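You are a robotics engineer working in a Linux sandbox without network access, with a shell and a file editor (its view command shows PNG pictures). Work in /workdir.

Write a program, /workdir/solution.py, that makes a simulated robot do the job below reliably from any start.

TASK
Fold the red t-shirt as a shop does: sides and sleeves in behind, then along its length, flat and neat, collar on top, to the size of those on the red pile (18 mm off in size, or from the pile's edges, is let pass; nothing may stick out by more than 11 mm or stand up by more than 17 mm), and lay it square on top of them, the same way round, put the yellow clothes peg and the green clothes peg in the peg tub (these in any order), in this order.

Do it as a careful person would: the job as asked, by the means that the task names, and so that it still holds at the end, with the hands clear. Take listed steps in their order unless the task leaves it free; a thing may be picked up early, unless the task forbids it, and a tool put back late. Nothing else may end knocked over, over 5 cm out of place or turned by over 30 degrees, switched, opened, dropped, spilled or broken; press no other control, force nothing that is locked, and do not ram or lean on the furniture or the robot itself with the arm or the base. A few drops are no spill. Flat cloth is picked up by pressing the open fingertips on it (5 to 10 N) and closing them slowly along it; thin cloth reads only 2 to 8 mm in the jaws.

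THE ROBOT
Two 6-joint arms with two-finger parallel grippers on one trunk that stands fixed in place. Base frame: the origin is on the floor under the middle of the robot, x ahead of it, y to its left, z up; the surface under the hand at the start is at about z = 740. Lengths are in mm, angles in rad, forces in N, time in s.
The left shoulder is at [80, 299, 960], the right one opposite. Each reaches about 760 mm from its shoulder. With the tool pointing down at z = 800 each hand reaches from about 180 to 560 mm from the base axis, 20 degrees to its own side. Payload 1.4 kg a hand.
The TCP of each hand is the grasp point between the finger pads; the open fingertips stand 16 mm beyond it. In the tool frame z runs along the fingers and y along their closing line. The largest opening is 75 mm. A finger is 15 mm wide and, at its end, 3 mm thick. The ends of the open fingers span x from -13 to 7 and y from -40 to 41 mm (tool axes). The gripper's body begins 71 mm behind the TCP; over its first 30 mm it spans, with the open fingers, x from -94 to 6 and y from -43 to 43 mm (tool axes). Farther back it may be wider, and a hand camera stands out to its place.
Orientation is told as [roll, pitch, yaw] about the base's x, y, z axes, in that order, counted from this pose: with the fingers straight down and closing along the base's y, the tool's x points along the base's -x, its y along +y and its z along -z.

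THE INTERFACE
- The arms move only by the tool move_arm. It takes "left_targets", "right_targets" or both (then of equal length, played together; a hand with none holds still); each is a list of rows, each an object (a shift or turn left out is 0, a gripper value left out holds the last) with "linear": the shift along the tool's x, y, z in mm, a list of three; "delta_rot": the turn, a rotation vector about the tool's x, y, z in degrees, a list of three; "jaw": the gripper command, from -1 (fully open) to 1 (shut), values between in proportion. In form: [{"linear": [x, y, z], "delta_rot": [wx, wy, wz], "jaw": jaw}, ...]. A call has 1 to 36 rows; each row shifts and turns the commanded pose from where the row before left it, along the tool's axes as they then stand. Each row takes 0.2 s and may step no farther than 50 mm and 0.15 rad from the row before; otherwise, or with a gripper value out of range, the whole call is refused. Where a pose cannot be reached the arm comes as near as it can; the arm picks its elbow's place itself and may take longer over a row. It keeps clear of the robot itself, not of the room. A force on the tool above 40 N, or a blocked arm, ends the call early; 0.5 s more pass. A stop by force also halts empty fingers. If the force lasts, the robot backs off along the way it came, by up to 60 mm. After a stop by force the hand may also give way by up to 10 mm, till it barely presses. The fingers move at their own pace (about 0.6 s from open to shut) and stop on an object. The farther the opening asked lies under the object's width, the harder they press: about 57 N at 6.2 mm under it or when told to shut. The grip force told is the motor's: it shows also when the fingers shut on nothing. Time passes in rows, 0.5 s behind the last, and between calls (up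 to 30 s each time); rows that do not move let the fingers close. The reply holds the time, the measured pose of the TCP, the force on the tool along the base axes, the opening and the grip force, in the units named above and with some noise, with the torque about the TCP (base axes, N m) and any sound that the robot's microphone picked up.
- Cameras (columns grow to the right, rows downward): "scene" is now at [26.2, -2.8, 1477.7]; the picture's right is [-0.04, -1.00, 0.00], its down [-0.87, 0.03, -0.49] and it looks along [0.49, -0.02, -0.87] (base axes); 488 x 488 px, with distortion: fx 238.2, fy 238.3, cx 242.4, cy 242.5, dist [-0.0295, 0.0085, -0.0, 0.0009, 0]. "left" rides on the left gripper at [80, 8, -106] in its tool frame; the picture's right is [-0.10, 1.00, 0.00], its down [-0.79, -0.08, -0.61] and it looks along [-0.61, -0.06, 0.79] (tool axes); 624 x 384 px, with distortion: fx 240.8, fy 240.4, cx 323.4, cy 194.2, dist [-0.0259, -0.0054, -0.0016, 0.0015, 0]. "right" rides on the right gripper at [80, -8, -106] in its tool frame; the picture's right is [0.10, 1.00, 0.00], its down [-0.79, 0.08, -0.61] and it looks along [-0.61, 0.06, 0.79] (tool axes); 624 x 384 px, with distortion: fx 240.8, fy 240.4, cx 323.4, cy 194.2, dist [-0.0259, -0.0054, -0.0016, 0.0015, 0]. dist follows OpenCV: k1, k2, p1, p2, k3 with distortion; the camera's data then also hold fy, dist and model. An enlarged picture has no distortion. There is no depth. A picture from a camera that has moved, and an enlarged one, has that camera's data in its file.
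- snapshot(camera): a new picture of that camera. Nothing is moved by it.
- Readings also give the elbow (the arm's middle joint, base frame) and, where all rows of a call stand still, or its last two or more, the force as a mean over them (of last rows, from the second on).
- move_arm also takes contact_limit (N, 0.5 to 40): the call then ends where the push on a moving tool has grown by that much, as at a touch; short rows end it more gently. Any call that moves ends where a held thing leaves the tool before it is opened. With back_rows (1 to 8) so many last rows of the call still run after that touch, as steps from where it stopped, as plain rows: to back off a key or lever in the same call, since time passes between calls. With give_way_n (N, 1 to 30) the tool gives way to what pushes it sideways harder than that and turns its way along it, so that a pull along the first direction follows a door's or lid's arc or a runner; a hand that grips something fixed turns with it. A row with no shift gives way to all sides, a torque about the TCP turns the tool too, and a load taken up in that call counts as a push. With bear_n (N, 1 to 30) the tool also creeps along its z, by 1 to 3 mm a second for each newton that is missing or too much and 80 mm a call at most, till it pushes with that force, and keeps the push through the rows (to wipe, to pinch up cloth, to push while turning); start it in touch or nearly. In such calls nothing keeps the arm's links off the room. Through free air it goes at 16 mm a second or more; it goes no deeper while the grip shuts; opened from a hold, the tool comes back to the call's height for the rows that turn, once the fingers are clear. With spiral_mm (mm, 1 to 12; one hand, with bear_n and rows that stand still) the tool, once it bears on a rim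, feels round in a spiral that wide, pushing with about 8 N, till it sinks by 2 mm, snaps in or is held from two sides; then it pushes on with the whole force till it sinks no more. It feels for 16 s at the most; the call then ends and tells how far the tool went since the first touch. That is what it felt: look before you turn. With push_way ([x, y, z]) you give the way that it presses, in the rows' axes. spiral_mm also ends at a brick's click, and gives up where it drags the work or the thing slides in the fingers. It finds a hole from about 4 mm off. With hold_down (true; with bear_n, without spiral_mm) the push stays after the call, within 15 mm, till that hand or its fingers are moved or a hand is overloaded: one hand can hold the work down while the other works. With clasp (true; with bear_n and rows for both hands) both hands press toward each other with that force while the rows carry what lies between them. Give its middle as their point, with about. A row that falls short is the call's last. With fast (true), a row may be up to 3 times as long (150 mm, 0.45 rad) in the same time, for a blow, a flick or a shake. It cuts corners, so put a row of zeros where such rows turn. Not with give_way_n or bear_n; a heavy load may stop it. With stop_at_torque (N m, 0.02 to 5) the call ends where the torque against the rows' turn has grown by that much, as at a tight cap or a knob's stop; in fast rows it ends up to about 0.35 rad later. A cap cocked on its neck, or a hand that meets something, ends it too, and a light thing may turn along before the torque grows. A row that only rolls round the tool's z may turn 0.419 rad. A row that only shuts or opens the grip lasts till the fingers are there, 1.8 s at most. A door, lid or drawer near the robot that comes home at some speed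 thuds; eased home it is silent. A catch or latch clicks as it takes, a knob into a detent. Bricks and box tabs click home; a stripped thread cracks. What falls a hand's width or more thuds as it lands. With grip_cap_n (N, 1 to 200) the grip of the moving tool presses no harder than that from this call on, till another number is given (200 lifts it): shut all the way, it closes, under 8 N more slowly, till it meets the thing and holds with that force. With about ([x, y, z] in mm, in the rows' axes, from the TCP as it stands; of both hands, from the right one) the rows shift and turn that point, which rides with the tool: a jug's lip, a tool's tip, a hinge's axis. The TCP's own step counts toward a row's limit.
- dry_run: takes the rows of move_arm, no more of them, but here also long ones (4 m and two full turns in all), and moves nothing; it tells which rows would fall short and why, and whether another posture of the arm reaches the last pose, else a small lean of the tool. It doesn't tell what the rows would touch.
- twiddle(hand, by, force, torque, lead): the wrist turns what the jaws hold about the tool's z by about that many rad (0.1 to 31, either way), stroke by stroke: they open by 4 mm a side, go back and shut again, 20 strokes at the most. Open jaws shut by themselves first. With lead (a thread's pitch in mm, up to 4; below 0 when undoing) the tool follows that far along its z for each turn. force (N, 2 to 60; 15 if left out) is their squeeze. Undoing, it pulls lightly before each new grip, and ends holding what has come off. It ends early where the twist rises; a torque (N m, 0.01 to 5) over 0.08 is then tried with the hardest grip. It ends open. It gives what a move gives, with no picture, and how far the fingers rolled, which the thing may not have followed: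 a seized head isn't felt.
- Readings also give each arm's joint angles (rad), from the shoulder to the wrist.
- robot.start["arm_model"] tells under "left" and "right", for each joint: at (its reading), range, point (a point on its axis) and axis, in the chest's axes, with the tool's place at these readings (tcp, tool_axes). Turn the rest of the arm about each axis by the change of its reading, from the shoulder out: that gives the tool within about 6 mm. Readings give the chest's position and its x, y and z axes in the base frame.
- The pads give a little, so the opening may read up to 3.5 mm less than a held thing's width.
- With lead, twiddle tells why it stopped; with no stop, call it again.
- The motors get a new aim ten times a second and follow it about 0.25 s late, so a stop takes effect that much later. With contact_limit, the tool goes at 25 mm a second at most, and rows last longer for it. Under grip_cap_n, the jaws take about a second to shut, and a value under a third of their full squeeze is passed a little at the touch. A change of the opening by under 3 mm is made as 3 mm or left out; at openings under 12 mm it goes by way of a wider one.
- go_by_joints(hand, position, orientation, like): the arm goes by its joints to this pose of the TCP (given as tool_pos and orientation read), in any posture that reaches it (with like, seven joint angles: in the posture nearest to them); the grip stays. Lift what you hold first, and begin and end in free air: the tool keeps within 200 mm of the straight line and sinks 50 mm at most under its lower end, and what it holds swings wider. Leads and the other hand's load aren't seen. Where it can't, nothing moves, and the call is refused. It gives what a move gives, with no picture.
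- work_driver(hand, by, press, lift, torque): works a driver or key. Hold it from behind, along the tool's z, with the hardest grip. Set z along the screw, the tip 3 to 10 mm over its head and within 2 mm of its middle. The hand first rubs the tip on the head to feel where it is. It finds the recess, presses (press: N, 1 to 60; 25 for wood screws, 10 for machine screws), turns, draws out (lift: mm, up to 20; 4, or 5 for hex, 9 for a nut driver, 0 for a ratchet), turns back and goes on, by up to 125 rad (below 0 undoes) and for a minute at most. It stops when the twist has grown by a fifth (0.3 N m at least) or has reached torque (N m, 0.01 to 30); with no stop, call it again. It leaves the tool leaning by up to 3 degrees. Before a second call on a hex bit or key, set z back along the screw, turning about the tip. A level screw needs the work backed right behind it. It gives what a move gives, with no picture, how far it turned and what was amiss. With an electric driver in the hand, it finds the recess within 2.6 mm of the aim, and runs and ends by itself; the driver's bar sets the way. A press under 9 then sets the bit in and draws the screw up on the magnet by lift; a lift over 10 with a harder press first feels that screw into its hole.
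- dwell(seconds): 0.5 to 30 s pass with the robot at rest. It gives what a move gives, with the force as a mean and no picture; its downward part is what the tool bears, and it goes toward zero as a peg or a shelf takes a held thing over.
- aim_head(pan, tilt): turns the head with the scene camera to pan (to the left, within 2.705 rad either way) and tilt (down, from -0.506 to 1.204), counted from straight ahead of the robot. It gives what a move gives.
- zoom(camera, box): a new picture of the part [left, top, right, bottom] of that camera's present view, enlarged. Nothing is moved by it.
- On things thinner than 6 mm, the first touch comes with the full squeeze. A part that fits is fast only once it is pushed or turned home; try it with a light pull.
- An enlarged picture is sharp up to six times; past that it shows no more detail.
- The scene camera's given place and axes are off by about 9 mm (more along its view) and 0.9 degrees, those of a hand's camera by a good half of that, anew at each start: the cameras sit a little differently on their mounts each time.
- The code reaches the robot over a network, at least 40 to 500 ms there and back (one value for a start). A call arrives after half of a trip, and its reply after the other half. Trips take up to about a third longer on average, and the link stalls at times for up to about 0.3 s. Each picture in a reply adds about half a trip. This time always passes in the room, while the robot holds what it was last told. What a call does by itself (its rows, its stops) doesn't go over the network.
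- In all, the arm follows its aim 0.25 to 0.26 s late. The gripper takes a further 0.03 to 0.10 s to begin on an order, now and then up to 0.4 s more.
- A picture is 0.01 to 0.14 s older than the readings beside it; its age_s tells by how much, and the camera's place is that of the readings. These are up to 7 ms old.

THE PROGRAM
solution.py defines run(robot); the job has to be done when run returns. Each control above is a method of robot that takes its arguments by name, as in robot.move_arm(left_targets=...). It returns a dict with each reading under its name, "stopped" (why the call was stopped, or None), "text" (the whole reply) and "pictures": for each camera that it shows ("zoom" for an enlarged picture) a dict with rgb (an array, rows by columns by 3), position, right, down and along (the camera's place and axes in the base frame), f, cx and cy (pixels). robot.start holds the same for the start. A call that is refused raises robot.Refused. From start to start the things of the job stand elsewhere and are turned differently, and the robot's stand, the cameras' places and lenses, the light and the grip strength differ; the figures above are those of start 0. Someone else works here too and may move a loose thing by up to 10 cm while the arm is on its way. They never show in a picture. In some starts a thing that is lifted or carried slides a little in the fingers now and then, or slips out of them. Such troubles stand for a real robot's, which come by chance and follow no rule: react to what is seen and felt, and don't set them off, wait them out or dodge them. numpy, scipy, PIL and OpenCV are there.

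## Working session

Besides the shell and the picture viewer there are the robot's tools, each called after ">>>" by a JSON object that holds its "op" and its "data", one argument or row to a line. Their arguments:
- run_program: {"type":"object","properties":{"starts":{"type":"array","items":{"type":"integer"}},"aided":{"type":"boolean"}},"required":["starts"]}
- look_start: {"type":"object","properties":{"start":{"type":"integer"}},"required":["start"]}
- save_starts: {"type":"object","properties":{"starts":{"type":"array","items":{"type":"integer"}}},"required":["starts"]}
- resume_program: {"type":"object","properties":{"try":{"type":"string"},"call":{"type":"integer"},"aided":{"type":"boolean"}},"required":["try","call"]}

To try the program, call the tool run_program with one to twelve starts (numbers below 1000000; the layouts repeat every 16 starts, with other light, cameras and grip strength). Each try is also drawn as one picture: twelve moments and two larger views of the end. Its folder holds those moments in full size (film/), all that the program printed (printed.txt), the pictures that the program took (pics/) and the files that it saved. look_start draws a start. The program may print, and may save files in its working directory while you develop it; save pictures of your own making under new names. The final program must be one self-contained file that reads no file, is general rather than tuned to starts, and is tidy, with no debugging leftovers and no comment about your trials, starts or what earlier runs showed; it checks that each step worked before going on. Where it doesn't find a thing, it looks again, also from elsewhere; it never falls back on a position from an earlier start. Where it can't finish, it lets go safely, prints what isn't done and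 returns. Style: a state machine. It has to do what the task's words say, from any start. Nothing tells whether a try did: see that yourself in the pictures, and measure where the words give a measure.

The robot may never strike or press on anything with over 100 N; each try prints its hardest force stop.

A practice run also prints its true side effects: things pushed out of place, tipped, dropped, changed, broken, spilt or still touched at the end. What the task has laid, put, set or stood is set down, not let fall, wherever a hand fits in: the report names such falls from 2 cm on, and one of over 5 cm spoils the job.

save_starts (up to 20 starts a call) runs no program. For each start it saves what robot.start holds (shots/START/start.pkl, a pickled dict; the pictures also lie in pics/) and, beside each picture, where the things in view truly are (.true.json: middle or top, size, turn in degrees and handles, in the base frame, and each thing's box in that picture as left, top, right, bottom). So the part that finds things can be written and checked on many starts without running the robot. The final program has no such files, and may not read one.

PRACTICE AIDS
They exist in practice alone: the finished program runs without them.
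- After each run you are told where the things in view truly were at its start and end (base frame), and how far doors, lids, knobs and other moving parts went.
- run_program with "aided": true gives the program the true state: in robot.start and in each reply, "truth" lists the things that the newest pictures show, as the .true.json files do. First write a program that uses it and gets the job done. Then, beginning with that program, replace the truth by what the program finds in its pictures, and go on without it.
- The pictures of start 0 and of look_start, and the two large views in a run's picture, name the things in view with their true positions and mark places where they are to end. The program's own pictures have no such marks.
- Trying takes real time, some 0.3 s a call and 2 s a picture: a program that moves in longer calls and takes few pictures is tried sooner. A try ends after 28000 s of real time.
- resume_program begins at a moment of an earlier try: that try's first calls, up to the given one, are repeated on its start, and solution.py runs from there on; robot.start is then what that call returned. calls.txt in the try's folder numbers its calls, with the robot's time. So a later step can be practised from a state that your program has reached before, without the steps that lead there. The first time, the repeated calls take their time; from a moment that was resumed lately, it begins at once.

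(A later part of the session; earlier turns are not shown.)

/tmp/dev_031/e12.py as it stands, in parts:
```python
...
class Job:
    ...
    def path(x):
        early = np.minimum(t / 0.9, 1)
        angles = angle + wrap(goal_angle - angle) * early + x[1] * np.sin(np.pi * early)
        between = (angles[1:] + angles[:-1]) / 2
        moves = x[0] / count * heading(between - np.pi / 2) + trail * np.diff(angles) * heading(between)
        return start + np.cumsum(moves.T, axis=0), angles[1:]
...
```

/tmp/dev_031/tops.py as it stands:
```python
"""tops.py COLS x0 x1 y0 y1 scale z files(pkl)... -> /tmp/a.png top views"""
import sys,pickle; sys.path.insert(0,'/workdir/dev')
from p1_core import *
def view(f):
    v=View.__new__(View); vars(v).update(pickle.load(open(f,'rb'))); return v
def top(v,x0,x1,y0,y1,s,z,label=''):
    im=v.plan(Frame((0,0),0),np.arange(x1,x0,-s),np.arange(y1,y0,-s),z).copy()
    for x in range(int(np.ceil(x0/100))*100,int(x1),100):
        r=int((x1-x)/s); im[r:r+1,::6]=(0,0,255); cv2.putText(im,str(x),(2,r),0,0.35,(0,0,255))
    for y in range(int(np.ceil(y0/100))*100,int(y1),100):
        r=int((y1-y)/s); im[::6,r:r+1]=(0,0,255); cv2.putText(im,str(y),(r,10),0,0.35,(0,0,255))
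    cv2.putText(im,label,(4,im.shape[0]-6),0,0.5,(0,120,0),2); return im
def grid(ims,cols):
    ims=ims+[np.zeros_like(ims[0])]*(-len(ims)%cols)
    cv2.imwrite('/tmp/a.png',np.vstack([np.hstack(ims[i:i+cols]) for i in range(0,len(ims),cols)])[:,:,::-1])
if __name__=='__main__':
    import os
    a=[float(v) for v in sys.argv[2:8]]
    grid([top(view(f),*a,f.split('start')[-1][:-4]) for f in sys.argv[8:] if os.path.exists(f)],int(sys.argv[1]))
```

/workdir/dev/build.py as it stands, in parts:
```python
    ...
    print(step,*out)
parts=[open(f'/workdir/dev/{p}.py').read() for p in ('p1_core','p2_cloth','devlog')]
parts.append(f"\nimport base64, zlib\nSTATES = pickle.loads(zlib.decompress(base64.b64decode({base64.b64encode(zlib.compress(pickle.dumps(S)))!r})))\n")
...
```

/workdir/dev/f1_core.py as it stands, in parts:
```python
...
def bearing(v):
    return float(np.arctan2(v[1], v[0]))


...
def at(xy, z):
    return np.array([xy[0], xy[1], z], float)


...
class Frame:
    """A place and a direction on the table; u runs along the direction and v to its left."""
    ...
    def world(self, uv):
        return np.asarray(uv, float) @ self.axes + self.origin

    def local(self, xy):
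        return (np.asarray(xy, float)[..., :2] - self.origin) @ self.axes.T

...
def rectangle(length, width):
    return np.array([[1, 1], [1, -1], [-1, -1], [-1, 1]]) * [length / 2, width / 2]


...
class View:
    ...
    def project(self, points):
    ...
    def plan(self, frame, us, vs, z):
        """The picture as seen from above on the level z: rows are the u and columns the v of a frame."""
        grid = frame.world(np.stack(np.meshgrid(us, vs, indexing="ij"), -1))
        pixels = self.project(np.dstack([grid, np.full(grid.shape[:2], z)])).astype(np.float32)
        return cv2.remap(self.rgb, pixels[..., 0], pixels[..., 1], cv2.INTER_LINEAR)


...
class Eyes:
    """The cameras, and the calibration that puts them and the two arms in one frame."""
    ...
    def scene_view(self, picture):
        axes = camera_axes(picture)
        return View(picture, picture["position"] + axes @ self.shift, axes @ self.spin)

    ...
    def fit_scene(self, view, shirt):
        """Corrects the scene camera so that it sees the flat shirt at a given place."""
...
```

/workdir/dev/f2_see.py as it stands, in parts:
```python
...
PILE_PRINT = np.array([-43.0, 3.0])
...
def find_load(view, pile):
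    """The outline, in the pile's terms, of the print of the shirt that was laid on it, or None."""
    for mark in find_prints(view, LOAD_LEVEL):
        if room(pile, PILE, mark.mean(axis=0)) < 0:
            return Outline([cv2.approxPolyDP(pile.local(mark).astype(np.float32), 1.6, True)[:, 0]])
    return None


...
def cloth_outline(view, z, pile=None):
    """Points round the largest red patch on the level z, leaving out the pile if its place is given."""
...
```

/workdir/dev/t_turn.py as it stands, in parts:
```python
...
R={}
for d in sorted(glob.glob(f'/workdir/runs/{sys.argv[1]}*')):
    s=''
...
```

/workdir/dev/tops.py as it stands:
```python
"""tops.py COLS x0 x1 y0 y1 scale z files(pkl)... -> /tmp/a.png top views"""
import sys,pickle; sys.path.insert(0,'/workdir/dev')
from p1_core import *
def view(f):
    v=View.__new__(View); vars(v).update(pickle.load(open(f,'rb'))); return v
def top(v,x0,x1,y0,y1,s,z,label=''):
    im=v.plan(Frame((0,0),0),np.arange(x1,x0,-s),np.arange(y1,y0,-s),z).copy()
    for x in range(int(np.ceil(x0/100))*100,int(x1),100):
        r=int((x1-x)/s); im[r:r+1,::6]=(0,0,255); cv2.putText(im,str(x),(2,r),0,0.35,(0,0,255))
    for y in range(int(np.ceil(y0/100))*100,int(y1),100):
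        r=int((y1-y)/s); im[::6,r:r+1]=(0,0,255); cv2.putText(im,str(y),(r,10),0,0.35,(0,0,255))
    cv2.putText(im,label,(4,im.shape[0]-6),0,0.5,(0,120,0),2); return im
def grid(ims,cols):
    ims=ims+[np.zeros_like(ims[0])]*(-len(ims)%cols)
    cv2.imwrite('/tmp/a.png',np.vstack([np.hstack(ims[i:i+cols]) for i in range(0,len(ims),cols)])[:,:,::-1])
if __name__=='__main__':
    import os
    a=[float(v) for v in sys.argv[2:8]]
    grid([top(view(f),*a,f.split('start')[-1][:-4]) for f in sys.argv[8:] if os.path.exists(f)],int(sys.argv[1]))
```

>>> {"op": "run_program", "data": {
  "starts": [160,161,162,163,164,165,166,167,168,169,170,171],
  "aided": false
}}

```text
start 160: the program ran to its end; ended at 354 s after 310 calls; force stops 0; side effects: none; picture: runs/042_start160/film.png
truly, at the start (base frame, mm): red t-shirt middle [457.0, -104.0, 742.0], its own corners (two of the hem, then the upper outer ends) [[197.0, 78.0, 742.0], [197.0, -286.0, 743.0], [584.0, -378.0, 742.0], [584.0, 170.0, 742.0]], the middle of its top edge [681.0, -104.0, 742.0], 100% lying open; yellow clothes peg middle [304.0, 363.0, 748.0], turned 162.0 degrees; tub top [435.0, 290.0, 744.0], turned -90.0 degrees; green clothes peg middle [339.0, 225.0, 748.0], turned -67.0 degrees; peg tub middle [435.0, 290.0, 760.0], turned -90.0 degrees
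truly, at the end (base frame, mm): red t-shirt middle [349.0, -502.0, 797.0], its own corners (two of the hem, then the upper outer ends) [[417.0, -460.0, 796.0], [453.0, -530.0, 792.0], [382.0, -472.0, 804.0], [417.0, -520.0, 808.0]], the middle of its top edge [474.0, -514.0, 783.0], 28% lying open; yellow clothes peg middle [419.0, 288.0, 753.0], turned -90.0 degrees; tub top [438.0, 290.0, 744.0], turned -90.0 degrees; green clothes peg middle [450.0, 293.0, 752.0], turned -92.0 degrees; folded red t-shirt middle [361.0, -503.0, 771.0], turned -90.0 degrees; folded red t-shirt middle [359.0, -507.0, 750.0], turned -91.0 degrees; peg tub middle [438.0, 290.0, 760.0], turned -90.0 degrees
put_pegs: stopped in row 6 (left hand): the held thing left the tool; the commanded pose is now the measured one
put_pegs: stopped in row 5 (left hand): the held thing left the tool; the commanded pose is now the measured one
Done.

start 161: the program ran to its end; ended at 325 s after 257 calls; force stops 0; side effects: none; picture: runs/042_start161/film.png
truly, at the start (base frame, mm): red t-shirt middle [448.0, -185.0, 742.0], its own corners (two of the hem, then the upper outer ends) [[186.0, -6.0, 742.0], [191.0, -371.0, 743.0], [578.0, -458.0, 742.0], [571.0, 91.0, 742.0]], the middle of its top edge [672.0, -182.0, 742.0], 100% lying open; yellow clothes peg middle [345.0, 145.0, 748.0], turned -109.0 degrees; tub top [435.0, 190.0, 744.0], turned -90.0 degrees; green clothes peg middle [238.0, 128.0, 748.0], turned 124.0 degrees; peg tub middle [435.0, 190.0, 760.0], turned -90.0 degrees
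truly, at the end (base frame, mm): red t-shirt middle [344.0, -590.0, 794.0], its own corners (two of the hem, then the upper outer ends) [[434.0, -546.0, 784.0], [453.0, -625.0, 790.0], [386.0, -561.0, 795.0], [398.0, -611.0, 810.0]], the middle of its top edge [456.0, -578.0, 785.0], 28% lying open; yellow clothes peg middle [420.0, 195.0, 752.0], turned -89.0 degrees; tub top [439.0, 188.0, 744.0], turned -88.0 degrees; green clothes peg middle [453.0, 188.0, 752.0], turned 92.0 degrees; folded red t-shirt middle [346.0, -582.0, 771.0], turned -83.0 degrees; folded red t-shirt middle [349.0, -581.0, 750.0], turned -85.0 degrees; peg tub middle [439.0, 188.0, 760.0], turned -88.0 degrees
Done.

start 162: the program ran to its end; ended at 337 s after 287 calls; force stops 0; side effects: none; picture: runs/042_start162/film.png
truly, at the start (base frame, mm): red t-shirt middle [507.0, -250.0, 742.0], its own corners (two of the hem, then the upper outer ends) [[242.0, -75.0, 742.0], [253.0, -439.0, 743.0], [641.0, -521.0, 742.0], [626.0, 28.0, 742.0]], the middle of its top edge [731.0, -244.0, 742.0], 100% lying open; yellow clothes peg middle [382.0, 193.0, 748.0], turned 110.0 degrees; tub top [485.0, 140.0, 744.0], turned -90.0 degrees; green clothes peg middle [364.0, -13.0, 748.0], turned -179.0 degrees; peg tub middle [485.0, 140.0, 760.0], turned -90.0 degrees
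truly, at the end (base frame, mm): red t-shirt middle [426.0, -684.0, 793.0], its own corners (two of the hem, then the upper outer ends) [[513.0, -648.0, 783.0], [529.0, -723.0, 798.0], [484.0, -662.0, 802.0], [482.0, -721.0, 803.0]], the middle of its top edge [540.0, -678.0, 783.0], 29% lying open; yellow clothes peg middle [466.0, 142.0, 752.0], turned 88.0 degrees; tub top [485.0, 140.0, 744.0], turned -90.0 degrees; green clothes peg middle [497.0, 141.0, 752.0], turned 89.0 degrees; peg tub middle [485.0, 140.0, 760.0], turned -90.0 degrees; folded red t-shirt middle [437.0, -676.0, 771.0], turned -89.0 degrees; folded red t-shirt middle [434.0, -683.0, 750.0], turned -94.0 degrees
Done.

start 163: the program ran to its end; ended at 408 s after 299 calls; force stops 0; side effects: none; picture: runs/042_start163/film.png
truly, at the start (base frame, mm): red t-shirt middle [494.0, -245.0, 742.0], its own corners (two of the hem, then the upper outer ends) [[234.0, -63.0, 742.0], [234.0, -427.0, 743.0], [621.0, -520.0, 743.0], [621.0, 29.0, 743.0]], the middle of its top edge [718.0, -245.0, 742.0], 100% lying open; yellow clothes peg middle [335.0, 137.0, 748.0], turned -81.0 degrees; tub top [485.0, 140.0, 744.0], turned -90.0 degrees; green clothes peg middle [342.0, 43.0, 748.0], turned -178.0 degrees; peg tub middle [485.0, 140.0, 760.0], turned -90.0 degrees
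truly, at the end (base frame, mm): red t-shirt middle [390.0, -634.0, 795.0], its own corners (two of the hem, then the upper outer ends) [[468.0, -605.0, 786.0], [494.0, -659.0, 792.0], [423.0, -597.0, 807.0], [445.0, -671.0, 806.0]], the middle of its top edge [509.0, -608.0, 783.0], 28% lying open; yellow clothes peg middle [470.0, 139.0, 752.0], turned -87.0 degrees; tub top [493.0, 136.0, 744.0], turned -88.0 degrees; green clothes peg middle [506.0, 138.0, 752.0], turned 95.0 degrees; folded red t-shirt middle [399.0, -627.0, 771.0], turned -82.0 degrees; folded red t-shirt middle [402.0, -625.0, 750.0], turned -85.0 degrees; peg tub middle [493.0, 136.0, 760.0], turned -88.0 degrees
put_pegs: the green peg is not in the fingers
Done.

start 164: the program ran to its end; ended at 390 s after 278 calls; force stops 0; side effects: none; picture: runs/042_start164/film.png
truly, at the start (base frame, mm): red t-shirt middle [494.0, -295.0, 742.0], its own corners (two of the hem, then the upper outer ends) [[234.0, -113.0, 742.0], [234.0, -477.0, 743.0], [621.0, -569.0, 743.0], [621.0, -21.0, 743.0]], the middle of its top edge [718.0, -295.0, 742.0], 100% lying open; yellow clothes peg middle [322.0, 144.0, 748.0], turned -77.0 degrees; tub top [485.0, 90.0, 744.0], turned -90.0 degrees; green clothes peg middle [310.0, 54.0, 748.0], turned -146.0 degrees; peg tub middle [485.0, 90.0, 760.0], turned -90.0 degrees
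truly, at the end (base frame, mm): red t-shirt middle [364.0, -725.0, 796.0], its own corners (two of the hem, then the upper outer ends) [[463.0, -696.0, 784.0], [434.0, -791.0, 783.0], [416.0, -711.0, 793.0], [419.0, -770.0, 804.0]], the middle of its top edge [482.0, -716.0, 785.0], 27% lying open; yellow clothes peg middle [466.0, 92.0, 752.0], turned -90.0 degrees; tub top [485.0, 90.0, 744.0], turned -90.0 degrees; green clothes peg middle [498.0, 91.0, 752.0], turned 91.0 degrees; folded red t-shirt middle [368.0, -719.0, 771.0], turned -92.0 degrees; folded red t-shirt middle [366.0, -725.0, 750.0], turned -93.0 degrees; peg tub middle [485.0, 90.0, 760.0], turned -90.0 degrees
Done.

start 165: the program ran to its end; ended at 456 s after 287 calls; force stops 0; side effects: none; picture: runs/042_start165/film.png
truly, at the start (base frame, mm): red t-shirt middle [524.0, -289.0, 742.0], its own corners (two of the hem, then the upper outer ends) [[270.0, -99.0, 742.0], [259.0, -464.0, 743.0], [642.0, -567.0, 743.0], [659.0, -19.0, 742.0]], the middle of its top edge [748.0, -296.0, 742.0], 100% lying open; yellow clothes peg middle [337.0, 168.0, 748.0], turned -113.0 degrees; tub top [535.0, 90.0, 744.0], turned -90.0 degrees; green clothes peg middle [391.0, 12.0, 748.0], turned 108.0 degrees; peg tub middle [535.0, 90.0, 760.0], turned -90.0 degrees
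truly, at the end (base frame, mm): red t-shirt middle [442.0, -679.0, 795.0], its own corners (two of the hem, then the upper outer ends) [[566.0, -615.0, 788.0], [526.0, -742.0, 798.0], [502.0, -676.0, 791.0], [482.0, -687.0, 808.0]], the middle of its top edge [563.0, -698.0, 783.0], 30% lying open; yellow clothes peg middle [514.0, 87.0, 752.0], turned -87.0 degrees; tub top [535.0, 90.0, 744.0], turned -90.0 degrees; green clothes peg middle [550.0, 87.0, 752.0], turned -96.0 degrees; folded red t-shirt middle [455.0, -696.0, 750.0], turned -103.0 degrees; peg tub middle [535.0, 90.0, 760.0], turned -90.0 degrees
Done.

start 166: the program ran to its end; ended at 407 s after 264 calls; force stops 0; side effects: none; picture: runs/042_start166/film.png
truly, at the start (base frame, mm): red t-shirt middle [444.0, -245.0, 742.0], its own corners (two of the hem, then the upper outer ends) [[184.0, -63.0, 742.0], [184.0, -427.0, 743.0], [571.0, -520.0, 743.0], [571.0, 29.0, 743.0]], the middle of its top edge [668.0, -245.0, 742.0], 100% lying open; yellow clothes peg middle [217.0, 217.0, 748.0], turned -1.0 degrees; tub top [435.0, 140.0, 744.0], turned -90.0 degrees; green clothes peg middle [281.0, 74.0, 748.0], turned 4.0 degrees; peg tub middle [435.0, 140.0, 760.0], turned -90.0 degrees
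truly, at the end (base frame, mm): red t-shirt middle [419.0, -678.0, 793.0], its own corners (two of the hem, then the upper outer ends) [[519.0, -648.0, 796.0], [515.0, -725.0, 791.0], [471.0, -643.0, 790.0], [477.0, -704.0, 803.0]], the middle of its top edge [543.0, -687.0, 783.0], 29% lying open; yellow clothes peg middle [413.0, 139.0, 752.0], turned -94.0 degrees; tub top [434.0, 138.0, 744.0], turned -93.0 degrees; green clothes peg middle [445.0, 139.0, 752.0], turned -93.0 degrees; peg tub middle [434.0, 138.0, 760.0], turned -93.0 degrees; folded red t-shirt middle [430.0, -665.0, 771.0], turned -92.0 degrees; folded red t-shirt middle [427.0, -671.0, 750.0], turned -94.0 degrees
Done.

start 167: the program ran to its end; ended at 380 s after 297 calls; force stops 0; side effects: none; picture: runs/042_start167/film.png
truly, at the start (base frame, mm): red t-shirt middle [459.0, -194.0, 742.0], its own corners (two of the hem, then the upper outer ends) [[196.0, -17.0, 742.0], [203.0, -382.0, 743.0], [591.0, -466.0, 743.0], [580.0, 83.0, 742.0]], the middle of its top edge [683.0, -189.0, 742.0], 100% lying open; yellow clothes peg middle [282.0, 242.0, 748.0], turned 173.0 degrees; tub top [435.0, 190.0, 744.0], turned -90.0 degrees; green clothes peg middle [350.0, 44.0, 748.0], turned -141.0 degrees; peg tub middle [435.0, 190.0, 760.0], turned -90.0 degrees
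truly, at the end (base frame, mm): red t-shirt middle [332.0, -586.0, 794.0], its own corners (two of the hem, then the upper outer ends) [[420.0, -600.0, 789.0], [410.0, -658.0, 790.0], [394.0, -590.0, 792.0], [370.0, -624.0, 805.0]], the middle of its top edge [449.0, -616.0, 783.0], 30% lying open; yellow clothes peg middle [419.0, 190.0, 752.0], turned 89.0 degrees; tub top [439.0, 188.0, 744.0], turned -92.0 degrees; green clothes peg middle [454.0, 192.0, 753.0], turned 87.0 degrees; folded red t-shirt middle [345.0, -583.0, 771.0], turned -103.0 degrees; folded red t-shirt middle [342.0, -592.0, 750.0], turned -106.0 degrees; peg tub middle [439.0, 188.0, 760.0], turned -92.0 degrees
put_pegs: stopped in row 6 (left hand): the held thing left the tool; the commanded pose is now the measured one
Done.

start 168: the program ran to its end; ended at 342 s after 247 calls; force stops 0; side effects: none; picture: runs/042_start168/film.png
truly, at the start (base frame, mm): red t-shirt middle [494.0, -95.0, 742.0], its own corners (two of the hem, then the upper outer ends) [[234.0, 87.0, 742.0], [234.0, -277.0, 743.0], [621.0, -370.0, 743.0], [621.0, 179.0, 743.0]], the middle of its top edge [718.0, -95.0, 742.0], 100% lying open; yellow clothes peg middle [362.0, 314.0, 748.0], turned 3.0 degrees; tub top [485.0, 290.0, 744.0], turned -90.0 degrees; green clothes peg middle [265.0, 125.0, 748.0], turned 168.0 degrees; peg tub middle [485.0, 290.0, 760.0], turned -90.0 degrees; folded red t-shirt middle [361.0, -420.0, 771.0], turned -88.0 degrees; folded red t-shirt middle [359.0, -427.0, 750.0], turned -91.0 degrees
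truly, at the end (base frame, mm): red t-shirt middle [351.0, -418.0, 794.0], its own corners (two of the hem, then the upper outer ends) [[450.0, -397.0, 790.0], [451.0, -502.0, 793.0], [406.0, -390.0, 794.0], [399.0, -454.0, 800.0]], the middle of its top edge [473.0, -423.0, 786.0], 29% lying open; yellow clothes peg middle [470.0, 293.0, 752.0], turned 92.0 degrees; tub top [489.0, 289.0, 744.0], turned -91.0 degrees; green clothes peg middle [504.0, 282.0, 752.0], turned 91.0 degrees; folded red t-shirt middle [362.0, -413.0, 771.0], turned -95.0 degrees; folded red t-shirt middle [359.0, -421.0, 750.0], turned -96.0 degrees; peg tub middle [489.0, 289.0, 760.0], turned -91.0 degrees
Done.

start 169: the program ran to its end; ended at 434 s after 258 calls; force stops 0; side effects: none; picture: runs/042_start169/film.png
truly, at the start (base frame, mm): red t-shirt middle [454.0, -89.0, 742.0], its own corners (two of the hem, then the upper outer ends) [[186.0, 82.0, 742.0], [203.0, -283.0, 743.0], [593.0, -357.0, 742.0], [568.0, 191.0, 742.0]], the middle of its top edge [678.0, -79.0, 742.0], 100% lying open; yellow clothes peg middle [219.0, 344.0, 748.0], turned -113.0 degrees; tub top [435.0, 290.0, 744.0], turned -90.0 degrees; green clothes peg middle [264.0, 244.0, 748.0], turned 26.0 degrees; peg tub middle [435.0, 290.0, 760.0], turned -90.0 degrees
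truly, at the end (base frame, mm): red t-shirt middle [355.0, -469.0, 794.0], its own corners (two of the hem, then the upper outer ends) [[439.0, -429.0, 794.0], [465.0, -495.0, 792.0], [395.0, -430.0, 798.0], [413.0, -484.0, 808.0]], the middle of its top edge [464.0, -449.0, 786.0], 28% lying open; yellow clothes peg middle [409.0, 290.0, 752.0], turned -89.0 degrees; tub top [436.0, 288.0, 744.0], turned -90.0 degrees; green clothes peg middle [447.0, 290.0, 752.0], turned 89.0 degrees; folded red t-shirt middle [367.0, -465.0, 771.0], turned -80.0 degrees; peg tub middle [436.0, 288.0, 760.0], turned -90.0 degrees; folded red t-shirt middle [368.0, -464.0, 750.0], turned -82.0 degrees
Done.

start 170: the program ran to its end; ended at 325 s after 253 calls; force stops 0; side effects: none; picture: runs/042_start170/film.png
truly, at the start (base frame, mm): red t-shirt middle [444.0, -245.0, 742.0], its own corners (two of the hem, then the upper outer ends) [[184.0, -63.0, 742.0], [184.0, -427.0, 743.0], [571.0, -520.0, 743.0], [571.0, 29.0, 743.0]], the middle of its top edge [668.0, -245.0, 742.0], 100% lying open; yellow clothes peg middle [241.0, 176.0, 748.0], turned 33.0 degrees; tub top [435.0, 140.0, 744.0], turned -90.0 degrees; green clothes peg middle [301.0, 75.0, 748.0], turned -15.0 degrees; peg tub middle [435.0, 140.0, 760.0], turned -90.0 degrees
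truly, at the end (base frame, mm): red t-shirt middle [342.0, -625.0, 796.0], its own corners (two of the hem, then the upper outer ends) [[440.0, -575.0, 783.0], [421.0, -654.0, 787.0], [400.0, -592.0, 792.0], [401.0, -645.0, 809.0]], the middle of its top edge [455.0, -601.0, 784.0], 28% lying open; yellow clothes peg middle [418.0, 137.0, 752.0], turned -93.0 degrees; tub top [437.0, 139.0, 744.0], turned -91.0 degrees; green clothes peg middle [449.0, 144.0, 752.0], turned -91.0 degrees; folded red t-shirt middle [349.0, -626.0, 771.0], turned -85.0 degrees; folded red t-shirt middle [350.0, -623.0, 750.0], turned -86.0 degrees; peg tub middle [437.0, 139.0, 760.0], turned -91.0 degrees
Done.

start 171: the program ran to its end; ended at 326 s after 287 calls; force stops 0; side effects: none; picture: runs/042_start171/film.png
truly, at the start (base frame, mm): red t-shirt middle [494.0, -245.0, 742.0], its own corners (two of the hem, then the upper outer ends) [[234.0, -63.0, 742.0], [234.0, -427.0, 743.0], [621.0, -520.0, 743.0], [621.0, 29.0, 743.0]], the middle of its top edge [718.0, -245.0, 742.0], 100% lying open; yellow clothes peg middle [349.0, 176.0, 748.0], turned -128.0 degrees; tub top [485.0, 140.0, 744.0], turned -90.0 degrees; green clothes peg middle [269.0, 12.0, 748.0], turned 141.0 degrees; peg tub middle [485.0, 140.0, 760.0], turned -90.0 degrees
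truly, at the end (base frame, mm): red t-shirt middle [459.0, -665.0, 794.0], its own corners (two of the hem, then the upper outer ends) [[560.0, -566.0, 787.0], [564.0, -691.0, 789.0], [508.0, -631.0, 792.0], [512.0, -683.0, 806.0]], the middle of its top edge [579.0, -633.0, 783.0], 30% lying open; yellow clothes peg middle [466.0, 147.0, 752.0], turned -93.0 degrees; tub top [485.0, 140.0, 744.0], turned -90.0 degrees; green clothes peg middle [498.0, 140.0, 752.0], turned 90.0 degrees; peg tub middle [485.0, 140.0, 760.0], turned -90.0 degrees; folded red t-shirt middle [469.0, -655.0, 771.0], turned -77.0 degrees; folded red t-shirt middle [471.0, -654.0, 750.0], turned -80.0 degrees
Done.
```

```bash
cd /workdir; ls runs/042_start160/ runs/042_start160/film; ls runs/042_start160/pics | tail -50 | tr '\n' ' '; cat dev/m2.py; cat dev/onpile.py
```

```text
runs/042_start160/:
calls.txt
film
film.png
pics
printed.txt
solution.py

runs/042_start160/film:
00_0s.png
01_18s.png
02_36s.png
03_57s.png
04_76s.png
05_99s.png
06_121s.png
07_164s.png
08_195s.png
09_247s.png
10_291s.png
11_354s.png
234_left.json 234_left.png 235_zoom.json 235_zoom.png 236_zoom.json 236_zoom.png 241_left.json 241_left.png 250_left.json 250_left.png 257_left.json 257_left.png 258_left.json 258_left.png 259_left.json 259_left.png 260_left.json 260_left.png 264_left.json 264_left.png 282_zoom.json 282_zoom.png 285_left.json 285_left.png 286_zoom.json 286_zoom.png 287_zoom.json 287_zoom.png 291_left.json 291_left.png 309_zoom.json 309_zoom.png 312_left.json 312_left.png 313_zoom.json 313_zoom.png 314_zoom.json 314_zoom.png 319_left.json 319_left.png 328_left.json 328_left.png 335_left.json 335_left.png 336_left.json 336_left.png 337_left.json 337_left.png 338_left.json 338_left.png """m2.py COLS files...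 -> /tmp/a.png, tiles of equal size (hand pictures cropped to their middle)"""
import sys,os,cv2,numpy as np
cols=int(sys.argv[1]); S=int(os.environ.get('S',min(460,1900//cols))); ims=[]
for f in sys.argv[2:]:
    im=cv2.imread(f) if os.path.exists(f) else np.zeros((9,9,3),np.uint8)
    h,w=im.shape[:2]
    if w>h*1.3: im=im[:300,w//2-190:w//2+190]
    im=cv2.resize(im,(S,int(S*0.9)),interpolation=cv2.INTER_AREA if im.shape[1]>S else cv2.INTER_CUBIC); cv2.putText(im,f.split('start')[-1][:-4],(3,12),0,0.45,(0,255,255),1); ims.append(im)
ims+=[np.zeros_like(ims[0])]*(-len(ims)%cols)
cv2.imwrite('/tmp/a.png',np.vstack([np.hstack(ims[i:i+cols]) for i in range(0,len(ims),cols)]))
"""onpile.py RUN [GLOB] [z] -> top views in the pile's frame (as the program saw it)"""
import sys,re,glob,os; sys.path.insert(0,'/workdir/dev')
from tops import *
run=sys.argv[1]; name=sys.argv[2] if len(sys.argv)>2 else 'v*_load'; z=float(sys.argv[3]) if len(sys.argv)>3 else 793; ims=[]
only=os.environ.get('ONLY','').split()
for d in sorted(glob.glob(f'/workdir/runs/{run}*'),key=lambda d:int(re.findall(r'\d+',d)[-1])):
    fs=sorted(glob.glob(f'{d}/{name}.pkl')); st=f'{d}/state_check_shirt.pkl'
    if only and d.split('start')[-1] not in only: continue
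    if not fs or not os.path.exists(st): continue
    p=pickle.load(open(st,'rb'))['job']['pile'][1]; F=Frame(p['origin'],p['angle']); s=float(os.environ.get('S',0.75))
    im=view(fs[0]).plan(F,np.arange(170,-170,-s),np.arange(160,-160,-s),z).copy()
    for g,c in ((0,(0,0,255)),(18,(0,160,0))):
        cv2.rectangle(im,(int((160-107.5-g)/s),int((170-122-g)/s)),(int((160+107.5+g)/s),int((170+122+g)/s)),c,1)
    cv2.putText(im,d.split('start')[-1],(4,16),0,0.6,(0,0,0),2); ims.append(im)
grid(ims,min(int(os.environ.get('C',4)),len(ims)))
```

View /workdir/runs/042_start160/film.png

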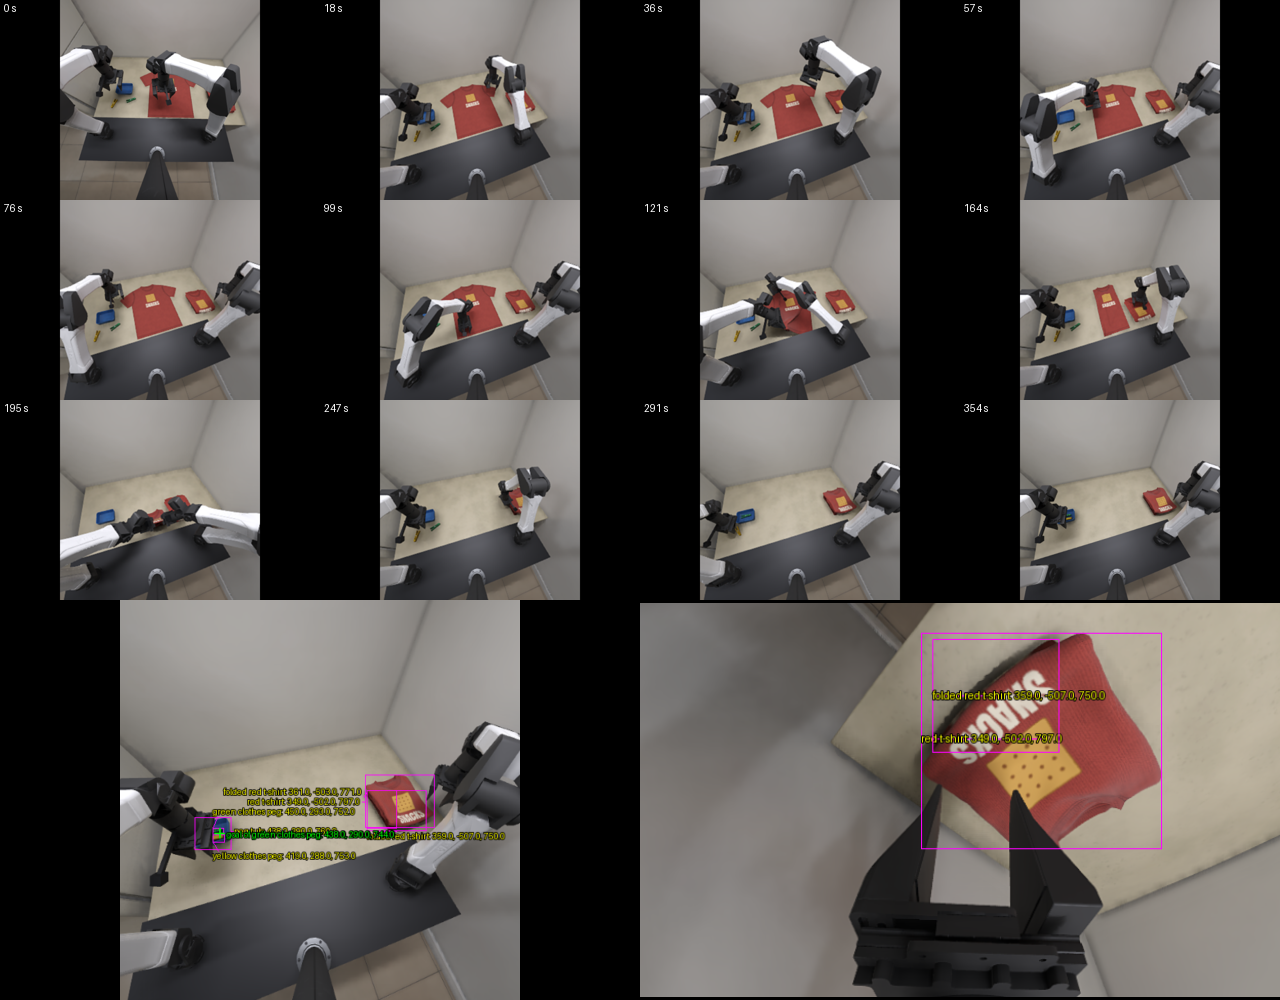

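```bash
cd /workdir; cat dev/tops.py; cat runs/042_start160/calls.txt | awk '{print}' | grep -n "zoom\|aim_head\|snapshot" | tr '\n' ';' | cut -c1-2500; echo; ls runs/042_start160/pics/*zoom.json | tr '\n' ' '; cat runs/042_start160/pics/236_zoom.json; cat dev/t_end.py
```

```text
"""tops.py COLS x0 x1 y0 y1 scale z files(pkl)... -> /tmp/a.png top views"""
import sys,pickle; sys.path.insert(0,'/workdir/dev')
from p1_core import *
def view(f):
    v=View.__new__(View); vars(v).update(pickle.load(open(f,'rb'))); return v
def top(v,x0,x1,y0,y1,s,z,label=''):
    im=v.plan(Frame((0,0),0),np.arange(x1,x0,-s),np.arange(y1,y0,-s),z).copy()
    for x in range(int(np.ceil(x0/100))*100,int(x1),100):
        r=int((x1-x)/s); im[r:r+1,::6]=(0,0,255); cv2.putText(im,str(x),(2,r),0,0.35,(0,0,255))
    for y in range(int(np.ceil(y0/100))*100,int(y1),100):
        r=int((y1-y)/s); im[::6,r:r+1]=(0,0,255); cv2.putText(im,str(y),(r,10),0,0.35,(0,0,255))
    cv2.putText(im,label,(4,im.shape[0]-6),0,0.5,(0,120,0),2); return im
def grid(ims,cols):
    ims=ims+[np.zeros_like(ims[0])]*(-len(ims)%cols)
    cv2.imwrite('/tmp/a.png',np.vstack([np.hstack(ims[i:i+cols]) for i in range(0,len(ims),cols)])[:,:,::-1])
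if __name__=='__main__':
    import os
    a=[float(v) for v in sys.argv[2:8]]
    grid([top(view(f),*a,f.split('start')[-1][:-4]) for f in sys.argv[8:] if os.path.exists(f)],int(sys.argv[1]))
3:3 5.5 s aim_head;4:4 5.7 s snapshot;5:5 6.0 s zoom;8:8 10.5 s snapshot;11:11 14.5 s snapshot;14:14 17.7 s snapshot;17:17 20.3 s snapshot;20:20 22.6 s snapshot;23:23 25.0 s snapshot;26:26 27.3 s snapshot;29:29 30.7 s snapshot;32:32 33.1 s snapshot;35:35 36.0 s snapshot;38:38 38.6 s snapshot;41:41 41.6 s snapshot;46:46 51.8 s snapshot;49:49 54.4 s snapshot;52:52 57.4 s snapshot;55:55 60.1 s snapshot;58:58 62.1 s snapshot;61:61 64.6 s snapshot;64:64 66.8 s snapshot;67:67 70.2 s snapshot;70:70 73.5 s snapshot;73:73 76.3 s snapshot;76:76 78.8 s snapshot;79:79 81.3 s snapshot;82:82 89.0 s snapshot;85:85 90.8 s zoom;86:86 91.1 s zoom;89:89 93.4 s snapshot;90:90 93.7 s zoom;91:91 94.0 s zoom;94:94 96.2 s zoom;107:107 115.3 s snapshot;112:112 118.6 s snapshot;130:130 153.4 s zoom;133:133 155.2 s zoom;144:144 168.9 s zoom;172:172 220.1 s zoom;173:173 220.4 s zoom;176:176 222.0 s zoom;187:187 237.6 s zoom;198:198 252.3 s zoom;201:201 254.0 s zoom;204:204 256.3 s snapshot;205:205 256.6 s zoom;206:206 256.9 s zoom;210:210 260.4 s snapshot;219:219 270.1 s snapshot;225:225 275.8 s snapshot;226:226 276.1 s snapshot;227:227 276.4 s snapshot;228:228 276.7 s snapshot;232:232 281.0 s snapshot;249:249 297.6 s zoom;252:252 299.9 s snapshot;253:253 300.1 s zoom;254:254 300.4 s zoom;258:258 303.9 s snapshot;275:275 320.4 s zoom;278:278 322.7 s snapshot;279:279 322.9 s zoom;280:280 323.2 s zoom;284:284 327.5 s snapshot;293:293 337.4 s snapshot;299:299 343.2 s snapshot;300:300 343.4 s snapshot;301:301 343.7 s snapshot;302:302 344.0 s snapshot;

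runs/042_start160/pics/006_zoom.json runs/042_start160/pics/099_zoom.json runs/042_start160/pics/100_zoom.json runs/042_start160/pics/104_zoom.json runs/042_start160/pics/105_zoom.json runs/042_start160/pics/109_zoom.json runs/042_start160/pics/152_zoom.json runs/042_start160/pics/155_zoom.json runs/042_start160/pics/167_zoom.json runs/042_start160/pics/199_zoom.json runs/042_start160/pics/200_zoom.json runs/042_start160/pics/203_zoom.json runs/042_start160/pics/216_zoom.json runs/042_start160/pics/228_zoom.json runs/042_start160/pics/231_zoom.json runs/042_start160/pics/235_zoom.json runs/042_start160/pics/236_zoom.json runs/042_start160/pics/282_zoom.json runs/042_start160/pics/286_zoom.json runs/042_start160/pics/287_zoom.json runs/042_start160/pics/309_zoom.json runs/042_start160/pics/313_zoom.json runs/042_start160/pics/314_zoom.json {"position": [27.2, -22.5, 1482.0], "right": [-0.2943, -0.9557, 0.0], "down": [-0.8045, 0.2477, -0.5399], "along": [0.516, -0.1589, -0.8417], "f": 430.7, "cx": 456.1, "cy": 112.2, "age_s": 0.024}import sys,glob,re,ast,numpy as np
A=[]
for run in sys.argv[1:]:
  for d in sorted(glob.glob(f'/workdir/runs/{run}*'),key=lambda d:int(re.findall(r'\d+',d)[-1])%16):
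    t=open(d+'/log.txt').read()
    r=re.search(r'REL laid centre (\[.*?\]) corners (.*) own (.*)',t); f=re.search(r'TOP laid (\S+)',t)
    if not r: continue
    seg=t.split('===== lay_on_pile')[1].split('=====')[0]
    c=np.array(ast.literal_eval(r[2])); own=ast.literal_eval(r[3]); near=c[c[:,0]<0]; far=c[c[:,0]>0]; near=near[np.argsort(-near[:,1])]; far=far[np.argsort(-far[:,1])]
    out=[]
    for k,s in enumerate(('left','right')):
        m=re.findall(s+r' at \[(.*?)\] err \[(.*?)\] w (\S+) tool z \[(.*?)\]',seg)[-1]; e=np.array(m[1].split(),float); z=np.array(m[3].split(),float)
        out.append(f"{s[0]} ex {e[0]:5.1f} ez {e[2]:5.1f} w {m[2]} tr {z[0]:3.0f} fold {near[k].tolist()} far {far[k][0]:4d} hem {own[k][0]:3d}"); A.append([near[k][2],e[0],e[2],float(m[2]),z[0],near[k][0],far[k][0],own[k][0],abs(near[k][1]),k])
    print(d.split('/')[-1].replace('_start',' ').ljust(8),f[1],*out,sep=' | ')
A=np.array(A); print(dict(zip('ex ez w trail fold_u far_u hem_u v side'.split(),np.corrcoef(A.T)[0,1:].round(2).tolist())))
```

```bash
cd /workdir; cat > dev/truth.py <<'E'
# start: (hem corner, hem corner, neck at start), (top slab x,y,yaw), (lower slab), shirt middle
T={
160:([197,78],[197,-286],[681,-104],(361,-503,-90),(359,-507,-91),(349,-502,797)),
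161:([186,-6],[191,-371],[672,-182],(346,-582,-83),(349,-581,-85),(344,-590,794)),
162:([242,-75],[253,-439],[731,-244],(437,-676,-89),(434,-683,-94),(426,-684,793)),
163:([234,-63],[234,-427],[718,-245],(399,-627,-82),(402,-625,-85),(390,-634,795)),
164:([234,-113],[234,-477],[718,-295],(368,-719,-92),(366,-725,-93),(364,-725,796)),
165:([270,-99],[259,-464],[748,-296],None,(455,-696,-103),(442,-679,795)),
166:([184,-63],[184,-427],[668,-245],(430,-665,-92),(427,-671,-94),(419,-678,793)),
167:([196,-17],[203,-382],[683,-189],(345,-583,-103),(342,-592,-106),(332,-586,794)),
168:([234,87],[234,-277],[718,-95],(362,-413,-95),(359,-421,-96),(351,-418,794)),
169:([186,82],[203,-283],[678,-79],(367,-465,-80),(368,-464,-82),(355,-469,794)),
170:([184,-63],[184,-427],[668,-245],(349,-626,-85),(350,-623,-86),(342,-625,796)),
171:([234,-63],[234,-427],[718,-245],(469,-655,-77),(471,-654,-80),(459,-665,794)),
}
E
cat > dev/fin.py <<'E'
"""fin.py RUN [z]: last close-up of the pile of final-form runs, rectified in the true pile frame"""
import sys,re,glob,os,json,importlib.util; sys.path.insert(0,'/workdir/dev')
import numpy as np,cv2
from truth import T
src=''.join(l for p in ('f1_core','f2_see') for l in open(f'/workdir/dev/{p}.py') if not l.rstrip().endswith('# DEV')); exec(src)
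def pic(f):
    p=json.load(open(f[:-4]+'.json')); p['rgb']=cv2.imread(f)[:,:,::-1].copy(); p['position']=np.array(p['position']); return p
def grid(ims,cols,name='/tmp/a.png'):
    ims=ims+[np.zeros_like(ims[0])]*(-len(ims)%cols)
    cv2.imwrite(name,np.vstack([np.hstack(ims[i:i+cols]) for i in range(0,len(ims),cols)])[:,:,::-1])
def load(d):
    S=int(d.split('start')[-1]); a,b,neck,top,low,mid=T[S]; hem=np.mean([a,b],axis=0); sh=Frame(hem,bearing(neck-hem))
    zs=sorted(glob.glob(d+'/pics/*zoom.png')); e=Eyes.__new__(Eyes); e.shift,e.spin=np.zeros(3),np.eye(3)
    e.fit_scene(e.scene_view(pic(zs[0])),sh)
    t=top or low; F=Frame(t[:2],np.radians(t[2]+90))
    views=[e.scene_view(pic(f)) for f in zs]
    good=[v for v in views if (np.abs(v.project([at(F.world(c),790) for c in rectangle(270,240)])/v.rgb.shape[0]-0.5)<0.5).all() and find_load(v,F) is not None and np.linalg.norm(find_load(v,F).points.mean(0)-PILE_PRINT)<30]
    return S,F,good,views,mid
if __name__=='__main__':
  z=float(sys.argv[2]) if len(sys.argv)>2 else 789; s=float(os.environ.get('S',0.75)); ims=[]; only=os.environ.get('ONLY','').split()
  for d in sorted(glob.glob(f'/workdir/runs/{sys.argv[1]}*')):
    if only and d.split('start')[-1] not in only: continue
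    S,F,good,_,mid=load(d); v=good[-1]
    im=v.plan(F,np.arange(170,-170,-s),np.arange(160,-160,-s),z).copy()
    for g,c in ((0,(0,0,255)),(18,(0,160,0))):
        cv2.rectangle(im,(int((160-107.5-g)/s),int((170-122-g)/s)),(int((160+107.5+g)/s),int((170+122+g)/s)),c,1)
    cv2.putText(im,str(S),(4,16),0,0.6,(0,0,0),2); ims.append(im)
    o=F.local(cloth_outline(v,z)); print(S,len(good),'outline',o.min(0).round(),o.max(0).round(),'print',find_load(v,F).points.mean(0).round(),'middle',F.local(mid).round())
  grid(ims,min(4,len(ims)))
E
python3 dev/fin.py 042
```

```text
160 3 outline [-131. -118.] [128. 120.] print [-31.  -9.] middle [-12.   1.]
161 3 outline [-128. -132.] [127. 126.] print [-26.  -3.] middle [-3. -8.]
162 2 outline [-134. -133.] [122. 127.] print [-38.   5.] middle [-11.  -8.]
163 3 outline [-132. -121.] [125. 127.] print [-27.  -2.] middle [-10.  -6.]
164 1 outline [-127. -121.] [130. 133.] print [-23.  23.] middle [-4. -6.]
165 1 outline [-143. -110.] [121. 137.] print [-32.  16.] middle [-16.  14.]
166 2 outline [-136. -138.] [126. 126.] print [-34. -15.] middle [-11. -13.]
167 3 outline [-139. -130.] [123. 119.] print [-32.   0.] middle [-12.  -6.]
168 3 outline [-128. -121.] [131. 113.] print [-38.  -2.] middle [-11.  -6.]
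169 3 outline [-133. -124.] [121. 120.] print [-40.  -0.] middle [-13.  -2.]
170 3 outline [-134. -117.] [129. 133.] print [-33.  10.] middle [-7.  2.]
171 1 outline [-132. -137.] [123. 129.] print [-32.  -5.] middle [-12.  -7.]
```

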